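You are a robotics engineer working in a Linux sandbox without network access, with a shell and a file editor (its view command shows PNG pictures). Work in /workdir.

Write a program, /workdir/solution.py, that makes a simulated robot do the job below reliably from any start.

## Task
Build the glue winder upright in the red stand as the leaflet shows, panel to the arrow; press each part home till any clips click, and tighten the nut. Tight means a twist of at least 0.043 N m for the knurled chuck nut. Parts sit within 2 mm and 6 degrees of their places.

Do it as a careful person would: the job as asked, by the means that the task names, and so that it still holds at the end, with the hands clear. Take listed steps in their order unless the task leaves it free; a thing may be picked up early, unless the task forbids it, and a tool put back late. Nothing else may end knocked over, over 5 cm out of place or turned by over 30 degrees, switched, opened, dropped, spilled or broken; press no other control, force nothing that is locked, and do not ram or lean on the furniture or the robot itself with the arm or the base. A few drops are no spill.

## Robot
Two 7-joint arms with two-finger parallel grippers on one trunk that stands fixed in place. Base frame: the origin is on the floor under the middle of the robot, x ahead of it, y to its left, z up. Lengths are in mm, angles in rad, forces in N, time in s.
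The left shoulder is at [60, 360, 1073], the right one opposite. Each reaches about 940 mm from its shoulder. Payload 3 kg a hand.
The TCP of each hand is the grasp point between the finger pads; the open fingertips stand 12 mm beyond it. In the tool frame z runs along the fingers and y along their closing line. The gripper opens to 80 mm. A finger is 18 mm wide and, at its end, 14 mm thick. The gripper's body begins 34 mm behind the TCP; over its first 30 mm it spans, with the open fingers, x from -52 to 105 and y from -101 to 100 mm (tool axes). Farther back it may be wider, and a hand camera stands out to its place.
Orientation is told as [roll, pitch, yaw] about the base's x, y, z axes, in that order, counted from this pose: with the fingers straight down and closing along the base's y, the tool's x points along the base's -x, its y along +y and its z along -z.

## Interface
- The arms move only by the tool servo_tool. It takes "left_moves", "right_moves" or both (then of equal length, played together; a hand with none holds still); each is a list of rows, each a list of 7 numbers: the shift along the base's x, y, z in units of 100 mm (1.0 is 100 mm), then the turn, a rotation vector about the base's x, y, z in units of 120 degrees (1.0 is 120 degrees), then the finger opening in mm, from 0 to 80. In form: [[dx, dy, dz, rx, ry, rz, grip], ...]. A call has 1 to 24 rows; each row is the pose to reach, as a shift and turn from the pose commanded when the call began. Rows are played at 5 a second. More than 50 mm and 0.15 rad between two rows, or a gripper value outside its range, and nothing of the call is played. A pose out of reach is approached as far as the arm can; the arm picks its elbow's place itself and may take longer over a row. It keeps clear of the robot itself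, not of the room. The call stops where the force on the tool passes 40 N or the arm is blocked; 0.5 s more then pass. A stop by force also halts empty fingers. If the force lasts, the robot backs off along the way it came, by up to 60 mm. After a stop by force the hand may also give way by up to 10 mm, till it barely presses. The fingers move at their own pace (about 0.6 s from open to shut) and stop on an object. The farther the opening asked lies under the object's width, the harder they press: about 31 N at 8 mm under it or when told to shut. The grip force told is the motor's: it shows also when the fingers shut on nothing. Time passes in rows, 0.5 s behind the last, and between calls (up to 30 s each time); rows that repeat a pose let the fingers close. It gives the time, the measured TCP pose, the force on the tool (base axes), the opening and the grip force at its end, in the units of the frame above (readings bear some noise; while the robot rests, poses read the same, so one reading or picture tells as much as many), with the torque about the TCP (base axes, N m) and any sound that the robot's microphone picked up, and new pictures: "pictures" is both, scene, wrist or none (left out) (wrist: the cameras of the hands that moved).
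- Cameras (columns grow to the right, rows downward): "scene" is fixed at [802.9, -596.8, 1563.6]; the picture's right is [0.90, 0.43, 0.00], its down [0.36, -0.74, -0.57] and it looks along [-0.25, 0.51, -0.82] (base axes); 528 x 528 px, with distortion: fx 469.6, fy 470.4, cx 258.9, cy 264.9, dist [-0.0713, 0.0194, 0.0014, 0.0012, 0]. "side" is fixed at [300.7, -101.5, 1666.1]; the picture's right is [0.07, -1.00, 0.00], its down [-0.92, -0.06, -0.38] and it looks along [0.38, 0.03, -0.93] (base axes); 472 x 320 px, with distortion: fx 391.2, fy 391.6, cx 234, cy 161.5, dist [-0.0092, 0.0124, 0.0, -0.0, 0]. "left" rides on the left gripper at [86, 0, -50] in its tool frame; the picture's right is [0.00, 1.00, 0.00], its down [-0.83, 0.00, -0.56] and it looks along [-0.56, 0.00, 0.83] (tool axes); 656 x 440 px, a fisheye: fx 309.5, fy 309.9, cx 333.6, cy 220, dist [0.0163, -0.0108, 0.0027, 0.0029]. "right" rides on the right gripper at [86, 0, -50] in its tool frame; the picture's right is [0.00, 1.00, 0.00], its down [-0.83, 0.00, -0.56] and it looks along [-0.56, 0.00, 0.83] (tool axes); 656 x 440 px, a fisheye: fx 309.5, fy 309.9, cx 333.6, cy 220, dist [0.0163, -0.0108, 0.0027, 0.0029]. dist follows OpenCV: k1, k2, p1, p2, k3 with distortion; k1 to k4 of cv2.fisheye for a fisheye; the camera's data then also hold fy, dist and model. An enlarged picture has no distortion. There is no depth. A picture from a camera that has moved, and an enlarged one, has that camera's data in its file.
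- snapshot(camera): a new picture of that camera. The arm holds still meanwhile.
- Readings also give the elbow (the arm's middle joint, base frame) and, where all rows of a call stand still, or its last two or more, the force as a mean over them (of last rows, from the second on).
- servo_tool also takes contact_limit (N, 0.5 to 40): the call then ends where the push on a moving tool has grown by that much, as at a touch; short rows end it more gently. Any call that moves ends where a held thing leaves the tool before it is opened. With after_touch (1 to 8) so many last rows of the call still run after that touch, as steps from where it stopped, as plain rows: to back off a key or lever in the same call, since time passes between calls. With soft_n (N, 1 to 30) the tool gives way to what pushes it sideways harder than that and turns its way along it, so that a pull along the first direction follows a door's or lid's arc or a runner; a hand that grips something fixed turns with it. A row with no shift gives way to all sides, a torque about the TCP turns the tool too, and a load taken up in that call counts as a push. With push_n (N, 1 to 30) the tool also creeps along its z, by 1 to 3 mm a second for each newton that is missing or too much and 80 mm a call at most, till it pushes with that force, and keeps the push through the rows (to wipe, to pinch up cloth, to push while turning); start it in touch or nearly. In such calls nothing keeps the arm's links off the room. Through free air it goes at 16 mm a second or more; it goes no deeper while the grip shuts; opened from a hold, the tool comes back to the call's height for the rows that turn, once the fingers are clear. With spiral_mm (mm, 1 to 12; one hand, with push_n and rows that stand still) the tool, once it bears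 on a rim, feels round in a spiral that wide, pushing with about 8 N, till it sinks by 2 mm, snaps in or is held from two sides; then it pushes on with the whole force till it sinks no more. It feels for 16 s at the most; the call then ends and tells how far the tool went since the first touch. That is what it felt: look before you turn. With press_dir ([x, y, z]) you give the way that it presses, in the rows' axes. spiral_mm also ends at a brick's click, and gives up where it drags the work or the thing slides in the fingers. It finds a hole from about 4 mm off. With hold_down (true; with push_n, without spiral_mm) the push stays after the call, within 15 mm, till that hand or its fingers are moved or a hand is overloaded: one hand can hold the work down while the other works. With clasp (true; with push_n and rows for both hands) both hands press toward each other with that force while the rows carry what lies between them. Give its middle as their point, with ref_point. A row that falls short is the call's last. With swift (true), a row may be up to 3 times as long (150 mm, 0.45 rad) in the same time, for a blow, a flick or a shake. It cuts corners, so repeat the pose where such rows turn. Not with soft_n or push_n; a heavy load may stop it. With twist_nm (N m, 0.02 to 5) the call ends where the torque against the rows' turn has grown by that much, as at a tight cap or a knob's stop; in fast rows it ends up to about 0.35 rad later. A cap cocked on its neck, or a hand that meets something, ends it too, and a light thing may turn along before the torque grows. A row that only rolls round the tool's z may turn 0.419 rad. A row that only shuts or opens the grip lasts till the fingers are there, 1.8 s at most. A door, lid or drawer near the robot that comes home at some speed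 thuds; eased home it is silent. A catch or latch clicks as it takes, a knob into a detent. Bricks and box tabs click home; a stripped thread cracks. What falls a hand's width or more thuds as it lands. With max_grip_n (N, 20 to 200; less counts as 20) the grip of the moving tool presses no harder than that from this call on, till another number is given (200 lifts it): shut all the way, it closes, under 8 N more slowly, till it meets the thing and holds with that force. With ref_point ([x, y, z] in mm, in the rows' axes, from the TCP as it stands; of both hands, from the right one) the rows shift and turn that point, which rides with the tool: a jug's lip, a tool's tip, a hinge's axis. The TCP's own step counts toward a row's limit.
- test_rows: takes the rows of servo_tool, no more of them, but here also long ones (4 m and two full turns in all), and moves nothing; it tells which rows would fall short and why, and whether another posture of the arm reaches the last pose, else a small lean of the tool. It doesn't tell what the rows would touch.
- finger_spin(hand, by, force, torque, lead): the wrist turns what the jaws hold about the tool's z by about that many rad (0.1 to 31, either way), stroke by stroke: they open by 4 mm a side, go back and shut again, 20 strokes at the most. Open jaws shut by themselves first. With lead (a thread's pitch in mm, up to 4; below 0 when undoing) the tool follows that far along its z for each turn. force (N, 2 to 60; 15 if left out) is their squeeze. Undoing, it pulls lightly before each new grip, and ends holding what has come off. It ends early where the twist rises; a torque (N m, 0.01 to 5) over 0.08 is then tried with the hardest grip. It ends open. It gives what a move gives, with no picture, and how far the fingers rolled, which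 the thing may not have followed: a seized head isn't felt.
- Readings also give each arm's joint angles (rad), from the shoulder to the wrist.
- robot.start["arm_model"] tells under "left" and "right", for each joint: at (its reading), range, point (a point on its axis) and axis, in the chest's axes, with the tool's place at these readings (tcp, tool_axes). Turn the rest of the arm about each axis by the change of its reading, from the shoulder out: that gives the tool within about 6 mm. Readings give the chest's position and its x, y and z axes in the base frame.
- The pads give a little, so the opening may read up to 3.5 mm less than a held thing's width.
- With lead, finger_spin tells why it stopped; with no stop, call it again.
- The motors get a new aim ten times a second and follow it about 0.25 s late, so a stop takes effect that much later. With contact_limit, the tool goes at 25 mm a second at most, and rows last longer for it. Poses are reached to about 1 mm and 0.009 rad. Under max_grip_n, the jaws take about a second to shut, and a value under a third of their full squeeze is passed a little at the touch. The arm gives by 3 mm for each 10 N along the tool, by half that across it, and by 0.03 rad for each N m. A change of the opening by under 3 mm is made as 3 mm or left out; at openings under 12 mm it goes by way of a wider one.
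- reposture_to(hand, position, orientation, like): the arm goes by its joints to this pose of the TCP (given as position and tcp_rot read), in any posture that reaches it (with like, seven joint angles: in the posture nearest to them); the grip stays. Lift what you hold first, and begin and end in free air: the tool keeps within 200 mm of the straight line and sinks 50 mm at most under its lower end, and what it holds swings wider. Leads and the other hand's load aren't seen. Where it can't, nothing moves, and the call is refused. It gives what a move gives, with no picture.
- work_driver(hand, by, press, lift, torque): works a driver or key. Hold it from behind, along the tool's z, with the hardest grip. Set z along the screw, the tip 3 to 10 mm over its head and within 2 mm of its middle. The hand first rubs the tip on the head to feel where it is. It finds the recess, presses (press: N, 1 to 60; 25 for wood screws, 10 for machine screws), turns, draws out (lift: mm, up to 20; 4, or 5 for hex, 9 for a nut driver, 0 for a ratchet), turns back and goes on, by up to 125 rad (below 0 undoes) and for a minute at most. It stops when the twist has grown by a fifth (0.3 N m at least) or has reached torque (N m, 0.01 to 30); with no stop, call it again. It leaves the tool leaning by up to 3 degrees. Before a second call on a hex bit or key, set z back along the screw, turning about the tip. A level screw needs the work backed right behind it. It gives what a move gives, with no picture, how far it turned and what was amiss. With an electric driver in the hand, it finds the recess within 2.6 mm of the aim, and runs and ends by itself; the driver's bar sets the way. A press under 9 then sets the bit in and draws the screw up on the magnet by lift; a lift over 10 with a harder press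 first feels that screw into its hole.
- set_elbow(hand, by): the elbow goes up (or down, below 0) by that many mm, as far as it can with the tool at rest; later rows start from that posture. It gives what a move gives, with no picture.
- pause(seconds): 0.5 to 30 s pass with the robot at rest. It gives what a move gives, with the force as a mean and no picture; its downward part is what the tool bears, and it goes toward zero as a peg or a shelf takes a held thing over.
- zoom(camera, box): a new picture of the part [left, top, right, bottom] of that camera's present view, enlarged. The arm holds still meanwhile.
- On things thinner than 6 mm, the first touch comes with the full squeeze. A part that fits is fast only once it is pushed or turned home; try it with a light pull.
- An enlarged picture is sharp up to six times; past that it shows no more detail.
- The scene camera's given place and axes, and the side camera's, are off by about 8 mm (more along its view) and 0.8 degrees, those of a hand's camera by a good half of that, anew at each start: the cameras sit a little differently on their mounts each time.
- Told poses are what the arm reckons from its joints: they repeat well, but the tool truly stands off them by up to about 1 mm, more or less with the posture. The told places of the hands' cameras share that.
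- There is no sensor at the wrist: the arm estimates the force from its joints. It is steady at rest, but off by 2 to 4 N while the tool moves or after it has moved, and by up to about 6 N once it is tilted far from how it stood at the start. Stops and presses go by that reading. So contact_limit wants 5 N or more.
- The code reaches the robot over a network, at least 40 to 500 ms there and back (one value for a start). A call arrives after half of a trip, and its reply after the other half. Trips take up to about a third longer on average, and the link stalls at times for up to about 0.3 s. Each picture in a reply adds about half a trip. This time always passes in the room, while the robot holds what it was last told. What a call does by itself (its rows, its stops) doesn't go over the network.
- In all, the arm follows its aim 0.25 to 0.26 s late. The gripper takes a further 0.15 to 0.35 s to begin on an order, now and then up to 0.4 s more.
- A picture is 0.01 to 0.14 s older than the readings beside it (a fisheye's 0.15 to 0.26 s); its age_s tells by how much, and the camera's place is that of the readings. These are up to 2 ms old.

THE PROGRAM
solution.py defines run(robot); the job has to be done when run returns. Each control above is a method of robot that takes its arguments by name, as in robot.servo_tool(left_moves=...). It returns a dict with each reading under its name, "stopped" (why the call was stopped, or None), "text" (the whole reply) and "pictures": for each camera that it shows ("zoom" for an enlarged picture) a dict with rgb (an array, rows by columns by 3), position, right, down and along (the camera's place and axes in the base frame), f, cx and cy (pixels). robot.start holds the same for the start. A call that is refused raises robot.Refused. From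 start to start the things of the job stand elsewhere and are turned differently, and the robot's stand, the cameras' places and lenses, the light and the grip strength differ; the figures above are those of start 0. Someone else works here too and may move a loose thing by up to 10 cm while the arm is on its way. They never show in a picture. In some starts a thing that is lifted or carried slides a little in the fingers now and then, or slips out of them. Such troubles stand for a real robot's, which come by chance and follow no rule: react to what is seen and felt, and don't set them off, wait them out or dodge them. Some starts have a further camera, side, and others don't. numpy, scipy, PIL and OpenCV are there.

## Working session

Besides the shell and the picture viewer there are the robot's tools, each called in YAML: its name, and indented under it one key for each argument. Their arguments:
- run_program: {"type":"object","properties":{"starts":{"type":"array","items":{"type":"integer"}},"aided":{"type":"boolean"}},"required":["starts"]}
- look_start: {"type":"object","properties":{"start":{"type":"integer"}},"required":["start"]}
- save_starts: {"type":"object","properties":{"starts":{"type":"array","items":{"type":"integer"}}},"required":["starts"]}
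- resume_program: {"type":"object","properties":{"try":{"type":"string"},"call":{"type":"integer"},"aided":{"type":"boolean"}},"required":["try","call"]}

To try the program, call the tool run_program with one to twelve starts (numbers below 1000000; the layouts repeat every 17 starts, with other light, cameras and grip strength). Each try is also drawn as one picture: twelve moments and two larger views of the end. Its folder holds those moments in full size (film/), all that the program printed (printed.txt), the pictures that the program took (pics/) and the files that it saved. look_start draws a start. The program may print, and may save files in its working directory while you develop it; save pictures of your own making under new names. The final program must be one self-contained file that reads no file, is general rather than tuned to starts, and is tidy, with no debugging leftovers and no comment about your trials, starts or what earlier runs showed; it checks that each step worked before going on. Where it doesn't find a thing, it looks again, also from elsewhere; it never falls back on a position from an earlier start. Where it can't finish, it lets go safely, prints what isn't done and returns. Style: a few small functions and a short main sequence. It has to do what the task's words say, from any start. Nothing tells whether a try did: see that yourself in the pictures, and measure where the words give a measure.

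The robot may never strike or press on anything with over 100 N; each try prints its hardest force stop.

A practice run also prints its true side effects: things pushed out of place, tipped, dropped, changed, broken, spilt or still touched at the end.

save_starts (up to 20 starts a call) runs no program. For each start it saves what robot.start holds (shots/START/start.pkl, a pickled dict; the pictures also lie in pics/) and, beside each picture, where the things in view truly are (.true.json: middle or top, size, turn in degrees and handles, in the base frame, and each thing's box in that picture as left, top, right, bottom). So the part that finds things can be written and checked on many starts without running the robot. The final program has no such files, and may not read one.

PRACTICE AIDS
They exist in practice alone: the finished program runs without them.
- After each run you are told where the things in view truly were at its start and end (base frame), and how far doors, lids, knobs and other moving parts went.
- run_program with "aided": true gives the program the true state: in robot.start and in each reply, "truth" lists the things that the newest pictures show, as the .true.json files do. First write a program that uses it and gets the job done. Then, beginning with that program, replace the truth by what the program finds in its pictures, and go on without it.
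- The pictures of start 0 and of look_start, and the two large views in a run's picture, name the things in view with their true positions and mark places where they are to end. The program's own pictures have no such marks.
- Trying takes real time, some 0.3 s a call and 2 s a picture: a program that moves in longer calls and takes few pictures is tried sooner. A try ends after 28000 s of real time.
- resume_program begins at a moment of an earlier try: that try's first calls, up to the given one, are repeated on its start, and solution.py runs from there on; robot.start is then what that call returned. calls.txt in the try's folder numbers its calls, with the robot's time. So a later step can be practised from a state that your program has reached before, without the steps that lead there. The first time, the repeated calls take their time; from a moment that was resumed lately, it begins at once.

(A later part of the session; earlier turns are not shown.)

```bash
cd /workdir; cat src/d_vision.py src/d_wsearch.py src/e_arm.py
```

```text
# ---------------------------------------------------------------- seeing

SLANTS = 8


def colour_maps(rgb):
    """For each colour, how well each pixel agrees with it, from 0 to 1."""
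    hue, saturation, brightness = cv2.split(cv2.cvtColor(np.clip(rgb / 255, 0, 1), cv2.COLOR_RGB2HSV))
    channels = ((hue + 30) % 360 - 30, 8), (saturation, 0.12), (brightness, 0.08)
    return [np.prod([np.clip(1 + np.minimum(values - low, high - values) / soft, 0, 1)
                     for (values, soft), (low, high) in zip(channels, ranges)], axis=0) for ranges in COLOURS.values()]


def edge_maps(image):
    """For each slant, how clearly an edge of that slant passes by each pixel, from 0 to 1."""
    right, down = cv2.Sobel(image, -1, 1, 0) / 8, cv2.Sobel(image, -1, 0, 1) / 8
    slants = np.arange(SLANTS, dtype=np.float32) * np.pi / SLANTS
    slopes = np.array([np.linalg.norm(right * np.cos(a) + down * np.sin(a), axis=2) for a in slants])
    edges = np.maximum(slopes - 1.5 * np.roll(slopes, SLANTS // 2, axis=0) - 0.004, 0) / (slopes + 0.03)
    return [cv2.GaussianBlur(each, (0, 0), 0.8) for each in edges]


class View:
    """An enlarged picture, the camera's pose on what carries it, and the things that may stand in its way."""

    def __init__(self, picture, carrier, mount, screens=()):
        self.focal, self.centre = picture["f"], np.array([picture["cx"], picture["cy"]])
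        self.carrier, self.mount, self.screens = carrier, Thing(None, mount), list(screens)
        self.image = cv2.GaussianBlur(np.log(picture["rgb"].astype(np.float32) + 25), (0, 0), 1.0)
        self.maps = {}

    @property
    def camera(self):
        return self.carrier @ self.mount.pose

    @property
    def eye(self):
        return self.camera[:3, 3]

    def pixels(self, points):
        local = apply(inverse(self.camera), points)
        return local[..., :2] / np.maximum(local[..., 2:], 1) * self.focal + self.centre

    def point_at(self, pixel, height):
        ray = self.camera[:3, :3] @ np.r_[(pixel - self.centre) / self.focal, 1]
        return self.eye + ray * (height - self.eye[2]) / min(ray[2], -0.05)

    def scale(self, point):
        """Pixels per mm at this point."""
        return self.focal / max((point - self.eye) @ self.camera[:3, 2], 1)

    def shows(self, points, thing=None):
        """Which of these points (of the thing) lie in the picture with nothing in their way."""
        pixels = self.pixels(points)
        shown = np.all((pixels > 4) & (pixels < np.array(self.image.shape[1::-1]) - 5), axis=1)
        for screen in self.screens:
            if thing is None or screen.shape is not thing.shape:
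                shown[shown] = ~screen.hides(self.eye, points[shown])
        return shown

    def edges(self, thing):
        """The numbers of the thing's edge points that show, and how much each counts."""
        chosen, weights = thing.shape.edges_from(apply(inverse(thing.pose), self.eye))
        shown = self.shows(apply(thing.pose, thing.shape.points[chosen]), thing)
        return chosen[shown], weights[shown]

    def trace(self, thing, chosen):
        """These edge points in the room and in the picture, and the way across each edge in the picture."""
        points = apply(thing.pose, thing.shape.points[chosen])
        pixels = self.pixels(points)
        along = self.pixels(points + 0.01 * thing.shape.tangents[chosen] @ thing.pose[:3, :3].T) - pixels
        return points, pixels, unit(along[:, ::-1] * (1, -1))

    def nearest_edges(self, pixels, across, width):
        """How many pixels across from each place the picture has its best edge, and how sure that is (0 to 1)."""
        steps = np.arange(-int(3 * width) - 3, int(3 * width) + 4)
        lines = pixels[:, None] + steps[None, :, None] * across[:, None]
        beside = across[:, None, ::-1] * (2, -2)
        profile = sum(cv2.remap(self.image, (lines + k * beside).astype(np.float32), None, cv2.INTER_LINEAR,
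                                borderMode=cv2.BORDER_REPLICATE) for k in (-1, 0, 1)) / 3
        slope = np.linalg.norm(profile[:, 2:] - profile[:, :-2], axis=2)
        before, here, after = slope[:, :-2], slope[:, 1:-1], slope[:, 2:]
        offsets = steps[2:-2] + np.clip((before - after) / np.minimum(2 * (before - 2 * here + after), -1e-9), -0.5, 0.5)
        peaks = (here >= before) & (here > after) & (here > 0.02)
        sure = peaks * here / (here + 0.08) * np.exp(-(offsets / width) ** 2 / 2)
        return offsets[np.arange(len(pixels)), sure.argmax(axis=1)], sure.max(axis=1)

    def evidence(self, grain):
        """The edge and colour maps of the picture, shrunk by about this many pixels to one, and the exact factor."""
        shrink = min(1.0, 1.5 ** -np.round(np.log(grain) / np.log(1.5)))
        if shrink not in self.maps:
            small = cv2.resize(self.image, None, fx=shrink, fy=shrink, interpolation=cv2.INTER_AREA)
            self.maps[shrink] = (np.array(edge_maps(small) + colour_maps(np.exp(small) - 25)) * 255).astype(np.uint8)
        return self.maps[shrink], shrink

    def colour_dots(self, thing, chosen):
        """The pixels, maps and weights of those of these dots that show; each colour counts about the same."""
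        points = apply(thing.pose, thing.shape.dots[chosen])
        shown = self.shows(points, thing)
        colours = thing.shape.dot_colours[chosen][shown]
        weights = 1 / (np.bincount(colours, minlength=1)[colours] + 3)
        return self.pixels(points[shown]), SLANTS + colours, weights / max(weights.sum(), 1e-9)

    def rgb_at(self, pixels):
        return np.exp(self.image[tuple(np.round(pixels[:, ::-1]).astype(int).T)]) - 25

    def colour_share(self, thing):
        """How well the picture has the thing's colours where they belong, from 0 to 1."""
        pixels, layers, weights = self.colour_dots(thing, thing.shape.dots_from(apply(inverse(thing.pose), self.eye)))
        if not len(pixels):
            return 0.0
        return np.array(colour_maps(self.rgb_at(pixels)[None]))[layers - SLANTS, 0, np.arange(len(pixels))] @ weights

    def whites(self, thing):
        """The colours in which the thing's white dots show."""
        pixels, layers, _ = self.colour_dots(thing, thing.shape.dots_from(apply(inverse(thing.pose), self.eye)))
        return self.rgb_at(pixels[layers == SLANTS + list(COLOURS).index("white")])

    def match(self, thing, reach, grain=0.35):
        """How well the thing fits the picture at best when shifted by up to reach (mm), and that shift in pixels."""
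        chosen, counts, dots = thing.shape.sketch_from(apply(inverse(thing.pose), self.eye))
        points, pixels, across = self.trace(thing, chosen)
        shown = self.shows(points, thing)
        if shown.sum() < 6:
            return 0.0, np.zeros(2)
        slants = np.round(np.arctan2(across[:, 1], across[:, 0]) / np.pi * SLANTS).astype(int) % SLANTS
        dot_pixels, dot_layers, dot_weights = self.colour_dots(thing, dots)
        scale = self.scale(thing.middle)
        maps, shrink = self.evidence(grain * scale)
        span = int(reach * scale * shrink) + 1
        cells = np.round((np.r_[pixels[shown], dot_pixels] + 0.5) * shrink - 0.5).astype(int)[:, ::-1]
        low, high = cells.min(axis=0) - span, cells.max(axis=0) + span + 1
        piece = np.pad(maps[:, max(low[0], 0):high[0], max(low[1], 0):high[1]],
                       [(0, 0), *np.maximum(np.c_[-low, high - maps.shape[1:]], 0)])
        windows = np.lib.stride_tricks.sliding_window_view(piece, (2 * span + 1, 2 * span + 1), axis=(1, 2))
        windows = windows[(np.r_[slants[shown], dot_layers], *(cells - low - span).T)]
        edges = np.einsum("n,nij->ij", (counts[shown] / counts[shown].sum()).astype(np.float32), windows[:shown.sum()])
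        colours = np.einsum("n,nij->ij", dot_weights.astype(np.float32), windows[shown.sum():])
        scores = edges / 255 * (0.3 + 0.7 * colours / 255) * np.sqrt(counts[shown].sum() / counts.sum())
        best = np.unravel_index(scores.argmax(), scores.shape)
        return scores[best], (np.array(best[::-1]) - span) / shrink


def slack(frame, shifts, degrees):
    """How far a pose may be off, along and about the axes of a frame."""
    return frame, np.r_[np.broadcast_to(shifts, 3), np.radians(np.broadcast_to(degrees, 3))]


def levers(frame, points, ways):
    """How far points move along these ways for each shift and turn of the frame."""
    return np.c_[ways @ frame[:3, :3], np.cross(points - frame[:3, 3], ways) @ frame[:3, :3]]


def fit(sights, loose, reaches=(), widths=(0.5, 0.4, 0.3, 0.2, 0.15, 0.1, 0.1)):
    """Moves the loose things and camera mounts till the edges of each (view, thing) lie on those of the picture.

    First each thing is matched as a whole within the reaches, then edge by edge within the widths.
    Gives for each sight the share of its edges that was found, or nan where it hardly shows."""
    columns = {item: slice(6 * i, 6 * i + 6) for i, item in enumerate(loose)}
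    stiffness = np.concatenate([spread for _, spread in loose.values()]) ** -2.0
    moved = np.zeros(len(stiffness))
    for round_, width in enumerate((*reaches, *widths), -len(reaches)):
        if round_ in (-len(reaches), 0, 4):
            edges = [view.edges(thing) for view, thing in sights]
        normal, pull, shares = np.diag(stiffness), -stiffness * moved, np.full(len(sights), np.nan)
        for i, ((view, thing), (chosen, weights)) in enumerate(zip(sights, edges)):
            if len(chosen) < 6:
                continue
            points, pixels, across = view.trace(thing, chosen)
            scale = view.scale(points.mean(axis=0))
            if round_ < 0:
                score, offset = view.match(thing, width, max(min(width / 8, 0.35), width / 25))
                reach, offsets, sure = 1.5 * scale, across @ offset, np.full(len(chosen), score ** 2)
            else:
                reach = max(width * scale, 0.7)
                offsets, sure = view.nearest_edges(pixels, across, reach)
            ways = np.c_[across, -np.sum(across * (pixels - view.centre), axis=1) / view.focal] @ view.camera[:3, :3].T
            slopes = np.zeros((len(chosen), len(moved)))
            if thing in loose:
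                slopes[:, columns[thing]] = levers(loose[thing][0], points, ways)
            if view.mount in loose:
                slopes[:, columns[view.mount]] = -levers(view.carrier @ loose[view.mount][0], points, ways)
            weighted = slopes.T * sure * weights * (scale / (2 * reach)) ** 2
            normal, pull = normal + weighted @ slopes, pull + weighted @ offsets / scale
            shares[i] = sure @ weights / weights.sum()
        step = np.linalg.solve(normal, pull)
        moved += step
        for item, (frame, _) in loose.items():
            item.pose = frame @ nudge(step[columns[item]]) @ inverse(frame) @ item.pose
    return shares


def lock_on(sights, loose, reach):
    """A fit from that far off. It is made twice, as it may first catch on the edges next to the right ones."""
    fit(sights, loose, (reach, 2.5), (0.5, 0.4, 0.3))
    return fit(sights, loose, (1.2,), (0.25, 0.2, 0.15, 0.1, 0.1))


def showing(thing, views, shares):
    """How well the thing shows by its edges and its colours in those of the views that have it, from 0 to 1."""
    scores = [share * view.colour_share(thing) for share, view in zip(shares, views) if np.isfinite(share)]
    return np.sum(scores) / max(len(scores), 1)


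def best_of(views, thing, changes, play, degrees, reach):
    """Locks the thing on to the views. If it shows badly, it is also tried after each change of its pose."""
    best, at = 0.0, thing.pose
    for change in (np.eye(4), *changes):
        trial = Thing(thing.shape, at @ about(thing.shape.dots.mean(axis=0), change))
        shares = lock_on([(view, trial) for view in views], {trial: slack(pose(trial.middle), play, degrees)}, reach)
        score = showing(trial, views, shares)
        if score > 1.1 * best:
            best, thing.pose = score, trial.pose
        if best > 0.45:
            return


# ---------------------------------------------------------------- finding things

def resting(shape, rest, yaw, at):
    """The shape with its weight over the point and its lowest spot at that height."""
    dots = apply(turn(Z, yaw) @ rest, shape.dots)
    return Thing(shape, shift(*(at - np.r_[dots[:, :2].mean(axis=0), dots[:, 2].min()])) @ turn(Z, yaw) @ rest)


def turned(thing, degrees):
    """The thing, turned about the vertical through its middle."""
    return Thing(thing.shape, about(thing.middle, turn(Z, degrees)) @ thing.pose)


def likely_places(view, size, colour, height):
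    """Points at this height where the picture has the colour and edges that run in more than one direction."""
    scale = view.scale(view.point_at(np.array(view.image.shape[1::-1]) / 2, height))
    maps, shrink = view.evidence(0.7 * scale)
    blurred = np.array([cv2.GaussianBlur(np.float32(each) / 255, (0, 0), size * scale * shrink)
                        for each in (*maps[:SLANTS], maps[SLANTS + list(COLOURS).index(colour)])])
    heat = np.minimum(blurred[:SLANTS // 2], blurred[SLANTS // 2:SLANTS]).mean(axis=0) * np.minimum(blurred[-1] * 8, 1)
    peaks = np.argwhere((heat == cv2.dilate(heat, np.ones((9, 9)))) & (heat > 0.006))
    places = np.reshape([view.point_at((peak[::-1] + 0.5) / shrink, height)
                         for peak in peaks[np.argsort(-heat[tuple(peaks.T)])]], (-1, 3))
    return places[view.shows(places)]


def best_match(view, things, reach, grain):
    """That of the things which fits the view best when shifted level by up to reach, so shifted, with its score."""
    (score, offset), thing = max(((view.match(thing, reach, grain), thing) for thing in things), key=lambda pair: pair[0][0])
    place = view.point_at(view.pixels(thing.middle) + offset, thing.middle[2])
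    return score, Thing(thing.shape, pose(place - thing.middle) @ thing.pose)


def confirm(thing, views, play=(3, 3, 8), lean=6):
    """Fits the thing to all views that show it, the first one first, and tells how well it shows in them."""
    def loose():
        return {thing: slack(pose(thing.middle), play, (lean, lean, 6))}

    fit([(views[0], thing)], loose(), widths=(1.2, 0.8, 0.6, 0.4))
    views = [view for view in views if view.shows(thing.dots[::5], thing).mean() > 0.6]
    if not views:
        return 0.0
    cameras = {view.mount: slack(view.mount.pose, 0.5, 0.05) for view in views}
    shares = fit([(view, thing) for view in views], {**loose(), **cameras}, (np.max(play), 2))
    for mount, (was, _) in cameras.items():
        mount.pose = was
    return np.mean(np.nan_to_num(shares) * [view.colour_share(thing) for view in views]) * (1 if len(views) > 1 else 0.8)


def search(views, shape, colour, stances, height, allowed=lambda point: True, effort=1, mark=None):
    """The likeliest poses of the shape in these views, for some (rest, yaw), each with its score and the best first.

    The mark is the height up to which it catches the eye, if not all of it does."""
    things, matches, found = [resting(shape, rest, yaw, height * Z) for rest, yaw in stances], [], []
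    striking = shape.dots if mark is None else shape.dots[shape.dots[:, 2] < mark]
    spots = [apply(thing.pose, striking.mean(axis=0)) for thing in things]
    size = np.linalg.norm(apply(things[-1].pose, striking)[:, :2].std(axis=0))
    for view in views:
        places = filter(allowed, likely_places(view, np.clip(size / 2, 3, 9), colour, height))
        for place in itertools.islice(places, effort * max(3, 20 // len(stances))):
            there = [Thing(shape, pose(view.point_at(view.pixels(place), spot[2]) - spot) @ thing.pose)
                     for spot, thing in zip(spots, things)]
            matches.append((*best_match(view, there, 4 + size, max(size / 20, 0.6)), view))
    for score, thing, view in sorted(matches, key=lambda match: -match[0])[:6 * effort]:
        if score > 0.15 and not any(good > 0.35 and np.linalg.norm(thing.middle - other.middle) < 12 for good, other in found):
            found.append((confirm(thing, [view] + [other for other in views if other is not view]), thing))
    return sorted(found, key=lambda pair: -pair[0])


# ---------------------------------------------------------------- the arms

DOWNWARD = pose(rot=np.diag([-1.0, 1.0, -1.0]))
SPARE_AT_LEAST, SPARE_AT_EASE = np.full(7, 0.08), np.array([0.5, 0.2, 1.2, 0.17, 1.0, 0.55, 0.2])  # rad, off the joints' ends


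def swing_and_roll(tool):
    """A tool's orientation as a roll about the vertical, then a swing (a rotation vector) away from straight down."""
    swing = unit(np.cross(-Z, tool[:3, 2])) * np.arccos(np.clip(-tool[2, 2], -1, 1))
    return np.r_[swing, heading(Rotation.from_rotvec(-swing).apply(-tool[:3, 0]))]


def path(start, goal, rises=(0, 0), whole_turns=0, speed=45.0):
    """Poses a row apart, eased at both ends: up by the first rise, straight across and down by the second."""
    first, last = np.r_[start[:3, 3], swing_and_roll(start)], np.r_[goal[:3, 3], swing_and_roll(goal)]
    last[6] = first[6] + (last[6] - first[6] + 180) % 360 - 180 + 360 * whole_turns
    corners = np.array([first, first, last, last])
    corners[1:3, 2] += rises
    legs = np.diff(corners, axis=0)
    turns = np.hypot(np.linalg.norm(legs[:, 3:6], axis=1), np.radians(legs[:, 6]))
    times = np.r_[0, np.cumsum(np.maximum(np.linalg.norm(legs[:, :3], axis=1) / speed, turns / 0.125) + 1e-6)]
    count = int(np.ceil(times[-1] + (1.0 if times[-1] > 0.4 else 0)))
    steps = np.minimum(np.minimum(np.arange(count) + 1, count - np.arange(count)) / 2, 1)
    rows = np.array([np.interp(np.cumsum(steps) / steps.sum() * times[-1], times, column) for column in corners.T]).T
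    return [nudge(row[:6]) @ turn(Z, row[6]) @ DOWNWARD for row in rows]


class Chain:
    """The joints of one arm."""

    def __init__(self, start, side):
        model, chest = start["arm_model"][side], pose(start["chest position"], np.transpose(start["chest axes"]))
        self.zero, (low, high) = np.array(model["at"]), np.transpose(model["range"])
        self.low, self.high = low + (0.04, 0.04, 0.04, 0.5, 0.04, 0.04, 0.04), high - 0.04
        self.points, self.axes = apply(chest, model["point"]), unit(model["axis"]) @ chest[:3, :3].T
        self.tool = chest @ pose(model["tcp"], np.transpose(model["tool_axes"]))

    def forward(self, joints):
        """The tool's pose, and a point and the axis of each joint."""
        link, points, axes = np.eye(4), [], []
        turns = Rotation.from_rotvec(self.axes * (joints - self.zero)[:, None]).as_matrix()
        for point, axis, rot in zip(self.points, self.axes, turns):
            points.append(apply(link, point))
            axes.append(link[:3, :3] @ axis)
            link = link @ pose(point - rot @ point, rot)
        return link @ self.tool, np.array(points), np.array(axes)

    def solve(self, goal, joints, spare=0.0, tries=14):
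        """Joint angles near these that reach the goal with that much to spare, or None."""
        low, high = self.low + spare, self.high - spare
        for _ in range(tries):
            tool, points, axes = self.forward(joints)
            error = np.r_[(goal[:3, 3] - tool[:3, 3]) / 300, rotvec(tool, goal)]
            if np.abs(error).max() < 0.004:
                return joints
            slopes = np.r_[np.cross(axes, tool[:3, 3] - points).T / 300, axes.T]
            ease = np.clip(np.minimum(joints - low, high - joints) / 0.5, 0.2, 1) ** 2
            upward = np.eye(7)[2] * np.clip(-0.1 * joints[2], -0.03, 0.03) * (np.abs(error).max() > 0.03)
            step = upward + ease * (slopes.T @ np.linalg.solve(slopes * ease @ slopes.T + 1e-3 * np.eye(6), error - slopes @ upward))
            joints = np.clip(joints + step * min(1, 0.5 / np.abs(step).max()), low, high)
        return None

    def reach(self, goal, spare=SPARE_AT_LEAST):
        """Joint angles that reach the goal with the elbow up, or None."""
        if np.linalg.norm(apply(goal, -207 * Z) - self.points[0]) > 810:
            return None
        facing, middle = np.radians(heading(goal[:3, 3] - self.points[0])), (self.low[6] + self.high[6]) / 2
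        roll = (facing + np.radians(swing_and_roll(goal)[3]) - middle + np.pi) % (2 * np.pi) - np.pi + middle
        return self.solve(goal, np.clip([facing, 0.6, 0, 1.9, 0, 0.65, roll], self.low + spare, self.high - spare), spare, 25)

    def balls(self, joints, with_hand=False):
        """Middles and radii of balls that cover the arm from the shoulder to the flange, or to the fingers."""
        tool, points, axes = self.forward(joints)
        shoulder, elbow, wrist = points[[0, 3, 4]]
        ends = [(0, 0, -215), (0, 0, -150), (0, -55, -65), (0, 55, -65), (70, 0, -70), (0, 0, -20)][:6 if with_hand else 2]
        middles = np.array([*np.linspace(shoulder, elbow, 3), *np.linspace(elbow, wrist, 5)[1:4], wrist + 60 * axes[5],
                            wrist - 60 * axes[5], *apply(tool, ends)])
        return middles, np.array([90, 90, 90, 75, 75, 80, 62, 62, 62, 58, 58, 58, 50, 55][:len(middles)])


class Arm:
    """One arm with its gripper and its hand camera."""

    def __init__(self, robot, side):
        self.robot, self.side, self.chain = robot, side, Chain(robot.start, side)
        self.lens, self.tint, self.clicked = robot.start["pictures"][side], np.ones(3), False
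        self.read(robot.start)
        self.aim, self.grip, self.load, self.grasp, self.taken_from = self.tool, 80.0, None, None, None
        axes = np.transpose([self.lens[key] for key in ("right", "down", "along")])
        self.mount = inverse(self.tool) @ pose(self.lens["position"], Rotation.from_matrix(axes).as_matrix())
        self.home = self.high_up(pose(self.chain.points[0] * (2, 1.06, 1)) @ DOWNWARD)

    def read(self, reply):
        at, rot, self.width, force, joints = (reply[f"{self.side}_{key}"] for key in (
            "position", "tcp_rot", "gripper_width", "contact_force", "joint angles"))
        self.tool = pose(at, Rotation.from_euler("xyz", rot).as_matrix()) @ DOWNWARD
        self.force, self.joints, self.reply = np.array(force), np.array(joints), reply
        self.clicked |= "heard: snap" in reply.get("text", "")

    def play(self, poses, grip=None, rest=0, **options):
        """Aims at the poses, one a row, and rests for some rows. Gives the reason if it didn't get there."""
        self.grip = self.grip if grip is None else float(np.clip(grip, 0, 80))
        poses = [*poses, *poses[-1:] * rest]
        while poses:
            count = len(poses) if len(poses) <= 22 else 18
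            rows = [[*((p - self.aim)[:3, 3] / 100).tolist(), *(rotvec(self.aim, p) / np.radians(120)).tolist(), self.grip]
                    for p in poses[:count]]
            self.read(self.robot.servo_tool(**{f"{self.side}_moves": rows}, **options))
            if self.reply["stopped"] or "out of reach" in self.reply["text"]:
                self.aim = self.tool
                return self.reply["stopped"] or "at the end of its reach"
            self.aim, poses = poses[count - 1], poses[count:]
        return None

    def go(self, poses, grip=None, rest=0, **options):
        """As play, where nothing should stop the arm."""
        reason = self.play(poses, grip, rest, **options)
        if reason:
            raise Trouble(f"the {self.side} arm was {reason}")

    def set_grip(self, opening, rest=1, **options):
        self.go([self.aim], opening, rest, **options)

    def aim_for(self, tool):
        """The aim that brings the tool to this pose, given how far it stands off its aim now."""
        return tool @ inverse(self.tool) @ self.aim

    def home_in(self, tool, within=0.7):
        """Goes slowly down to the pose, or till it touches, and tells whether it got there.

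        A small roll on the way makes the arm finish even its shortest step."""
        aim = shift(z=2) @ tool
        for _ in range(6):
            self.play([*path(self.aim, aim @ turn(Z, 1.2), speed=4), aim], rest=1, contact_limit=8)
            off, touched = (self.tool - tool)[:3, 3], self.reply["stopped"]
            note('    home_in',off,self.force,touched and 'TOUCH')
            if touched or np.all(np.abs(off) < (within, within, 0.35)):
                break
            aim = pose(self.aim[:3, 3] - off * (0.7, 0.7, 1), tool[:3, :3])
        return distance(self.tool, tool) < 3

    def refold(self, tool, joints):
        """Goes by the joints to a pose in free air, in about this posture."""
        rot = Rotation.from_matrix((tool @ inverse(DOWNWARD))[:3, :3]).as_euler("xyz")
        self.read(self.robot.reposture_to(hand=self.side, position=tool[:3, 3].tolist(), orientation=rot.tolist(), like=joints.tolist()))
        self.aim = tool if distance(tool, self.tool) < 3 else self.tool

    def high_up(self, tool):
        """The pose with the same orientation and bearing in which the wrist stands high over the table."""
        shoulder = self.chain.points[0]
        wrist = shoulder + 400 * unit((apply(tool, -207 * Z) - shoulder) * (1, 1, 0)) + 230 * Z
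        return pose(wrist + 207 * tool[:3, 2], tool[:3, :3])

    def effort(self, tool):
        """A cost that is low for poses near the shoulder with the camera on the robot's side."""
        out = tool[:3, 3] - self.chain.points[0]
        return np.linalg.norm(out) / 500 + 0.2 * tool[:3, 0] @ unit(out)

    def has_hold(self, grasp):
        """Whether the fingers stand as far apart as the part is wide."""
        return max(grasp.width - 4, grasp.width / 3) < self.width < grasp.width + 1.5 + abs(grasp.lean) / 16

    def held(self):
        """The part in the fingers, at its place in the room."""
        return Thing(self.load.shape, self.tool @ self.load.pose)

    def fingers(self):
        return [Thing(FINGER, self.tool @ turn(Z, side) @ shift(y=self.width / 2)) for side in (0, 180)]

    def zoom(self, point, radius):
        """An enlarged picture of a ball round a point, with the camera's colour cast taken out."""
        x, y, z = apply(inverse(self.tool @ self.mount), point)
        slant, lens = np.arctan2(np.hypot(x, y), z), self.lens
        slant *= 1 + sum(k * slant ** (2 * i + 2) for i, k in enumerate(lens["dist"]))
        middle = np.array([lens["cx"], lens["cy"]]) + lens["f"] * slant * unit([x, y])
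        size = np.array(lens["rgb"].shape[1::-1])
        half = np.clip(lens["f"] * np.arctan(radius / np.linalg.norm([x, y, z])), 30, size.min() / 2 - 1)
        middle = np.clip(middle, half, size - half - 1)
        box = np.round(np.r_[middle - half, middle + half]).astype(int).tolist()
        picture = self.robot.zoom(camera=self.side, box=box)["pictures"]["zoom"]
        return {**picture, "rgb": np.clip(picture["rgb"] / self.tint + 0.5, 0, 255).astype(np.uint8)}
```

```bash
cd /workdir; cat src/f_room.py src/h_survey.py
```

```text
# ---------------------------------------------------------------- moving about

TABLE_HEIGHT = 740.0  # a first guess, till the stand is found


def finger_boxes(narrowest, widest):
    """Boxes round the fingers between two openings, in the tool's axes."""
    boxes = np.array([[(-8.7, 0, -5), (8.7, 14.2, 10.3)], [(-6, 0, 10), (6, 14.2, 12.4)], [(-10.5, 8, -36), (10.5, 27, -5)]])
    boxes += np.array([[0, narrowest / 2, 0], [0, widest / 2, 0]])
    return np.r_[boxes, np.sort(boxes * (1, -1, 1), axis=1)]


def hand_boxes(opening, load=None):
    """Boxes round the fingers, the hand and what it holds, in the tool's axes."""
    held = [] if load is None else [[(each.min(axis=0), each.max(axis=0)) for each in np.array_split(
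        load.dots[np.argsort(load.shape.skin[:, 2])], 4)]]
    return np.concatenate([finger_boxes(0, opening), HAND, *held])


def gap(boxes, tool, points):
    """The least gap between boxes on the tool and these points, up to 25 mm."""
    local, (low, high) = tool[:3, :3].T @ points.T - (tool[:3, 3] @ tool[:3, :3])[:, None], boxes.transpose(1, 2, 0)[..., None]
    local = local[:, None, np.all((local > low.min(axis=1) - 25) & (local < high.max(axis=1) + 25), axis=0)]
    return np.maximum(low - local, local - high).max(axis=0).min(initial=25)


def lowest(boxes, tool):
    return tool[2, 3] + np.minimum(boxes[:, 0] * tool[2, :3], boxes[:, 1] * tool[2, :3]).sum(axis=1).min()


class Room:
    """The two arms and what is known of their surroundings."""

    def __init__(self, robot):
        self.arms, self.refusal = [Arm(robot, side) for side in ("left", "right")], robot.Refused
        self.things, self.built, self.table = {}, ["stand"], TABLE_HEIGHT
        self.misses, self.tried = {}, []  # where parts were sought in vain, and where the hands have gripped in this step

    def other(self, arm):
        return self.arms[arm is self.arms[0]]

    def nearest_arm(self, point):
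        return min(self.arms, key=lambda arm: np.linalg.norm(arm.chain.points[0] - point))

    def loose(self):
        return [name for name in self.things if name in PARTS and name not in self.built]

    def lose(self, name):
        """Notes that a part isn't where it was thought to be."""
        self.misses.setdefault(name, []).append(self.things.pop(name).middle)

    def screens(self):
        return [thing for name, thing in self.things.items() if name not in (*POSTS, "bolts")]

    def dots(self, without=()):
        return np.concatenate([np.zeros((0, 3))] + [t.dots for name, t in self.things.items() if name not in without])

    def floor(self, points, margin=0.0):
        """The height of the table or the board under each point, the boards taken wider by the margin."""
        boards = [np.abs(apply(inverse(self.things[name].pose), points)[..., :2]) < BOARD.high[:2] + margin for name in POSTS]
        return self.table + BOARD.high[2] * np.any(np.all(boards, axis=-1), axis=0)

    def on_table(self, point):
        x, y, _ = apply(inverse(self.things["stand"].pose), point)
        return -315 < x < 400 and -240 < y < 220

    def has_place_for(self, part, at):
        """Whether a part may be there: on the table, not in another thing and not where it was twice sought in vain."""
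        thing = Thing(part.shape, at)
        others, (along, behind, _) = cKDTree(self.dots(without=POSTS)), apply(inverse(self.things["leaflet"].pose), thing.middle)
        return (self.on_table(thing.middle) and (behind < 0 or abs(along) > LEAFLET.high[0]) and -12 < thing.dots[:, 2].min() - self.table < 25
                and np.mean(others.query(thing.dots)[0] < 2) < 0.15
                and sum(np.linalg.norm(thing.middle - miss) < 6 for miss in self.misses.get(part.name, ())) < 2)

    def links_leeway(self, arm, joints, dots):
        """How much more room than needed the arm's links have from the table and the things."""
        middles, radii = arm.chain.balls(joints)
        low = middles[:, 2] - radii < dots[:, 2].max(initial=self.table) + 15
        gaps = np.linalg.norm(middles[low, None] - dots[::3], axis=2) - radii[low, None]
        return min(np.min(middles[:, 2] - radii) - self.table - 15, gaps.min(initial=100) - 10)

    def arms_leeway(self, arm, joints):
        """How much more room than needed the arm has from the other one."""
        other = self.other(arm)
        (mine, my_radii), (theirs, their_radii) = arm.chain.balls(joints, True), other.chain.balls(other.joints, True)
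        return np.min(np.linalg.norm(mine[:, None] - theirs, axis=2) - my_radii[:, None] - their_radii) - 20

    def follow(self, arm, joints, poses, dots):
        """The joint angles at the end of these poses, or None if the arm can't go through them."""
        def leeway():
            return np.array([self.links_leeway(arm, joints, dots), self.arms_leeway(arm, joints)])

        wanted = np.minimum(leeway() - 3, -6)
        for tool in poses:
            joints = arm.chain.solve(tool, joints)
            if joints is None or np.any(leeway() < wanted):
                return None
        return joints

    def route(self, arm, start, joints, goal, opening):
        """The lowest clear way to the goal and the joint angles there, or None."""
        def room_at(tool):
            return min(gap(boxes, tool, dots), lowest(boxes, tool) - self.table - 4)

        boxes, dots, climb = hand_boxes(opening, arm.load), self.dots(), (goal - start)[2, 3]
        at_ends = min(room_at(start), room_at(goal)) - 0.5
        roll = (swing_and_roll(goal)[3] - swing_and_roll(start)[3] + 180) % 360 - 180
        ways = [(0, 0), (25, 25), *[np.maximum((climb, -climb), 0) + more for more in (0, 30, 70, 120, 180)],
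                *itertools.product((0, 50, 110), repeat=2)]
        for whole_turns, wanted in ((0, min(at_ends, 12)), (0, min(at_ends, 12) - 3), (-int(np.sign(roll)), min(at_ends, 12))):
            clear = (path(start, goal, rises, whole_turns) for rises in ways
                     if all(room_at(tool) >= wanted for tool in path(start, goal, rises, whole_turns, speed=12)))
            for poses in itertools.islice(clear, 3):
                end = self.follow(arm, joints, poses, dots)
                if end is not None:
                    return poses, end
        return None

    def try_move(self, arm, goal, grip=None, rest=7):
        """Moves the arm to the goal if there is a clear way, and tells whether there was one."""
        if distance(arm.aim, goal) < 3 and angle(arm.aim, goal) < 1 and grip in (None, arm.grip):
            return True
        for _ in range(3):
            way = self.route(arm, arm.aim, arm.joints, goal, max(arm.width, arm.grip if grip is None else grip))
            if not way or not arm.play(way[0], grip, rest):
                return bool(way)
            if arm.reply["stopped"]:
                raise Trouble(f"the {arm.side} arm was {arm.reply['stopped']}")
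        return False

    def refold_for(self, arm, goal):
        """Lifts the hand high and there folds the arm as the goal needs it. Tells whether that could be done."""
        postures = (arm.chain.reach(goal, spare) for spare in (SPARE_AT_EASE, SPARE_AT_LEAST))
        ways = (self.route(arm, goal, joints, arm.high_up(goal), arm.width) for joints in postures if joints is not None)
        way = next(filter(None, ways), None)
        if not way:
            return False
        if not self.try_move(arm, arm.high_up(arm.aim), rest=0):
            self.park(self.other(arm), refold=False)
            arm.go(path(arm.aim, arm.high_up(arm.aim), (60, 0), speed=20))
        note('  refold',arm.side,arm.joints,way[1])
        arm.refold(arm.high_up(goal), way[1])
        return True

    def move(self, arm, goal, grip=None, rest=7):
        """Moves the arm to the goal, if need be with the other arm out of the way and in another posture."""
        if self.try_move(arm, goal, grip, rest):
            return
        self.park(self.other(arm))
        if not (self.try_move(arm, goal, grip, rest) or self.refold_for(arm, goal) and self.try_move(arm, goal, grip, rest)):
            raise Trouble(f"the {arm.side} arm finds no clear way")

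    def park(self, arm, refold=True):
        if not self.try_move(arm, arm.home, rest=0) and refold:
            self.refold_for(arm, arm.home)

    def hands(self):
        return [thing for arm in self.arms for thing in (*arm.fingers(), Thing(PALM, arm.tool))]

    def look(self, arm, point, radius, screens=()):
        return View(arm.zoom(point, radius), arm.tool, arm.mount, [*self.hands(), *screens])

    def go_to_see(self, arm, point, stations):
        """Brings the arm's camera to the first (azimuth, elevation, distance) from the point that it can reach."""
        boxes, dots = hand_boxes(80), self.dots()
        for azimuth, elevation, away in stations:
            tool = pose(point) @ turn(Z, azimuth) @ turn(Y, -max(35 - elevation, 0)) @ DOWNWARD
            tool[:3, 3] += apply(turn(Z, azimuth) @ turn(Y, elevation), -away * X) - tool[:3, :3] @ arm.mount[:3, 3]
            if gap(boxes, tool, dots) > 20 and lowest(boxes, tool) > self.table + 30:
                joints = arm.chain.reach(tool)
                if joints is not None and self.arms_leeway(arm, joints) > 0 and self.try_move(arm, tool, 80):
                    return True
        return False


# ---------------------------------------------------------------- getting to know the table

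def view_from_above(room, arm, point, radius, away=330):
    """A picture of a place on the table from the arm's side, or None if the arm can't get there."""
    facing = heading(point - arm.chain.points[0])
    stations = [(facing + aside, elevation, away + more)
                for more in (0, 90, 220) for elevation in (62, 52, 72, 40) for aside in (0, 30, -30)]
    return room.look(arm, point, radius) if room.go_to_see(arm, point, stations) else None


def find_stand(room):
    """Finds the stand in wide views of the table and checks it from nearer. Gives each arm's wide view."""
    for ahead, aside in ((600, 170), (520, 330), (720, 60)):
        views = {arm: view for arm, side in zip(room.arms, (1, -1))
                 if (view := view_from_above(room, arm, np.array([ahead, side * aside, room.table]), 450, away=480))}
        for _, stand in search([*views.values()], STAND, "red", [(UPRIGHT, yaw) for yaw in range(0, 90, 10)], room.table)[:3]:
            stand.pose = pose(stand.pose[:3, 3]) @ turn(Z, heading(stand.pose[:3, 0]))
            view = view_from_above(room, room.nearest_arm(stand.middle), stand.middle, 90)
            if not view:
                continue
            quarters = [best_match(view, [turned(stand, quarter + a) for a in (-6, -3, 0, 3, 6)], 30, 0.8)[1]
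                        for quarter in (0, 90, 180, 270)]
            score, stand = max(((confirm(each, [view], lean=0.1), each) for each in quarters), key=lambda pair: pair[0])
            if score > 0.25:
                room.things.update({"stand": stand, "leaflet": Thing(LEAFLET, stand.pose @ shift(y=160)),
                                    "next kit": Thing(NEXT_KIT, stand.pose)})
                return views
    raise Trouble("the red stand is nowhere to be seen")


def calibrate(room, arm):
    """Finds how the camera truly sits on the hand and its colour cast, from pictures of the fingers; then the stand by it."""
    stand, fingers, sights = room.things["stand"], [], []
    facing = heading(stand.middle - arm.chain.points[0])
    for opening, asides in zip((70, 50, 30), ((0, 15, -15), (70, 55, 40, 25, 10), (-70, -55, -40, -25, -10))):
        if room.go_to_see(arm, stand.middle, [(facing + aside, elevation, away) for away, elevation in (
                (260, 55), (380, 45), (550, 40)) for aside in asides]):
            sights.append((room.look(arm, stand.middle, 65), stand))
        arm.set_grip(opening, rest=3)
        view = View(arm.zoom(arm.tool[:3, 3], opening / 2 + 32), np.eye(4), arm.mount, [Thing(PALM, np.eye(4))])
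        fingers += [(view, Thing(FINGER, inverse(arm.tool) @ finger.pose)) for finger in arm.fingers()]
    mount = Thing(None, arm.mount)
    for view, _ in fingers + sights:
        view.mount = mount
    if np.nanmean(fit(fingers, {mount: slack(mount.pose, 4, 0.6)}, (7, 3, 1.5))) < 0.3:
        raise Trouble(f"the {arm.side} camera doesn't show its fingers where they should be")
    white = np.median(np.concatenate([view.whites(finger) for view, finger in fingers]), axis=0)
    arm.mount, arm.tint = mount.pose, np.clip(arm.tint * white / white[1] / FINGERS_WHITE, 0.8, 1.2)
    fit(sights, {stand: slack(stand.pose, 20, (0.1, 0.1, 3))}, (25, 4, 2))


def find_fixtures(room, overviews, views):
    """Finds the leaflet and the two boards, each near its place round the stand."""
    stand = room.things["stand"].pose
    room.table = stand[2, 3]
    room.things.update({"bolts": Thing(BOLTS, stand), "next kit": Thing(NEXT_KIT, stand)})
    for name, shape, at in (("leaflet", LEAFLET, (-10, 195)), ("left board", BOARD, (-150, -15)), ("right board", BOARD, (155, -25))):
        guesses = [Thing(shape, stand @ shift(*at) @ turn(Z, yaw)) for yaw in np.arange(-15, 15.1, 1.5)]
        found = [best_match(view, guesses, 90, 2.5)[1] for view in overviews]
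        scores = [np.nanmean(np.r_[0, fit([(view, thing) for view in overviews + views], {thing: slack(
            thing.pose, (10, 10, 0.1), (0.01, 0.01, 2))}, widths=(6, 5, 4, 3, 2, 1.5, 1))]) for thing in found]
        thing = found[np.argmax(np.multiply(scores, [sum(view.colour_share(each) for view in overviews) for each in found]))]
        room.things[name] = thing if shape is LEAFLET else Thing(POSTS[name], thing.pose)


def close_views(room, thing):
    """Close views of the thing from two sides, as far as an arm gets there."""
    arm = room.nearest_arm(thing.middle)
    facing = heading(thing.middle - arm.chain.points[0])
    for way in (1, -1):
        if room.go_to_see(arm, thing.middle, [(facing + way * aside, elevation, away) for away, elevation in (
                (230, 55), (330, 50), (450, 45)) for aside in (40, 20, 0, -20, -40)]):
            yield room.look(arm, thing.middle, thing.shape.radius + 25, room.screens())


def second_look(room, thing):
    """Whether a close view from another side bears out that the thing is there."""
    view = next(close_views(room, thing), None)
    if not view:
        return False
    thing.pose = best_match(view, [turned(thing, yaw) for yaw in (0, -5, 5)], 12, 0.5)[1].pose
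    return confirm(thing, [view], play=(3, 3, 1)) > 0.22


def identify(room, parts, views, tumbled=False):
    """Notes those of the parts that the views show, the surest first and no two in one place."""
    for effort in (1, 3, 8):
        for view in views:
            view.screens += [thing for thing in room.screens() if thing not in view.screens]
        found = [(likely * score, part, seen) for part in parts if part.name not in room.things
                 for shape, stances, likely in part.guises(tumbled)
                 for score, seen in search(views, shape, part.colour, stances, room.table + 4, room.on_table, effort, part.mark)]
        for score, part, seen in sorted(found, key=lambda each: -each[0]):
            if score > 0.26 / effort ** 0.4 and part.name not in room.things and room.has_place_for(part, seen.pose):
                if score > 0.45 or second_look(room, seen):
                    room.things[part.name] = Thing(part.shape, seen.pose)


def scan(room, places, away=330):
    """Views of these places (in the stand's axes), each by the arm nearest to it."""
    points, views = apply(room.things["stand"].pose, places), []
    for arm in room.arms:
        mine = [point for point in points if room.nearest_arm(point) is arm]
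        if mine:
            room.park(room.other(arm))
        views += [view_from_above(room, arm, point, 0.41 * away, away) for point in mine]
    return [view for view in views if view]


TILES = [(x, y, 0) for i, x in enumerate((-240, -80, 80, 240)) for y in (-150, -10, 130)[::(-1) ** i]]


def survey(room):
    overviews = find_stand(room)
    for arm in sorted(room.arms, key=lambda arm: arm is room.nearest_arm(room.things["stand"].middle)):
        room.park(room.other(arm))
        calibrate(room, arm)
    for arm, view in overviews.items():
        view.mount.pose = arm.mount
    views = scan(room, TILES)
    find_fixtures(room, [*overviews.values()], views)
    identify(room, PARTS.values(), views)
    for part in PARTS.values():
        if part.name not in room.things:
            find(room, part)


def find(room, part):
    """Looks for a part that has gone astray: round where it was last, then all over the table, then from farther off.

    Once it is spotted, two close views show how it lies. Tells whether it was found."""
    last = apply(inverse(room.things["stand"].pose), room.misses.get(part.name, np.zeros((0, 3)))[-1:]) * (1, 1, 0)
    for places, away in ((np.reshape([(at - 30 * X, at + 30 * X) for at in last], (-1, 3)), 330), (TILES, 300), (TILES, 420)):
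        identify(room, [part], scan(room, places, away), tumbled=True)
        if part.name in room.things:
            views, spotted = [*close_views(room, room.things[part.name])], room.things.pop(part.name)
            identify(room, [part], views, tumbled=True)
            room.things.setdefault(part.name, spotted)
            return True
    return False
```

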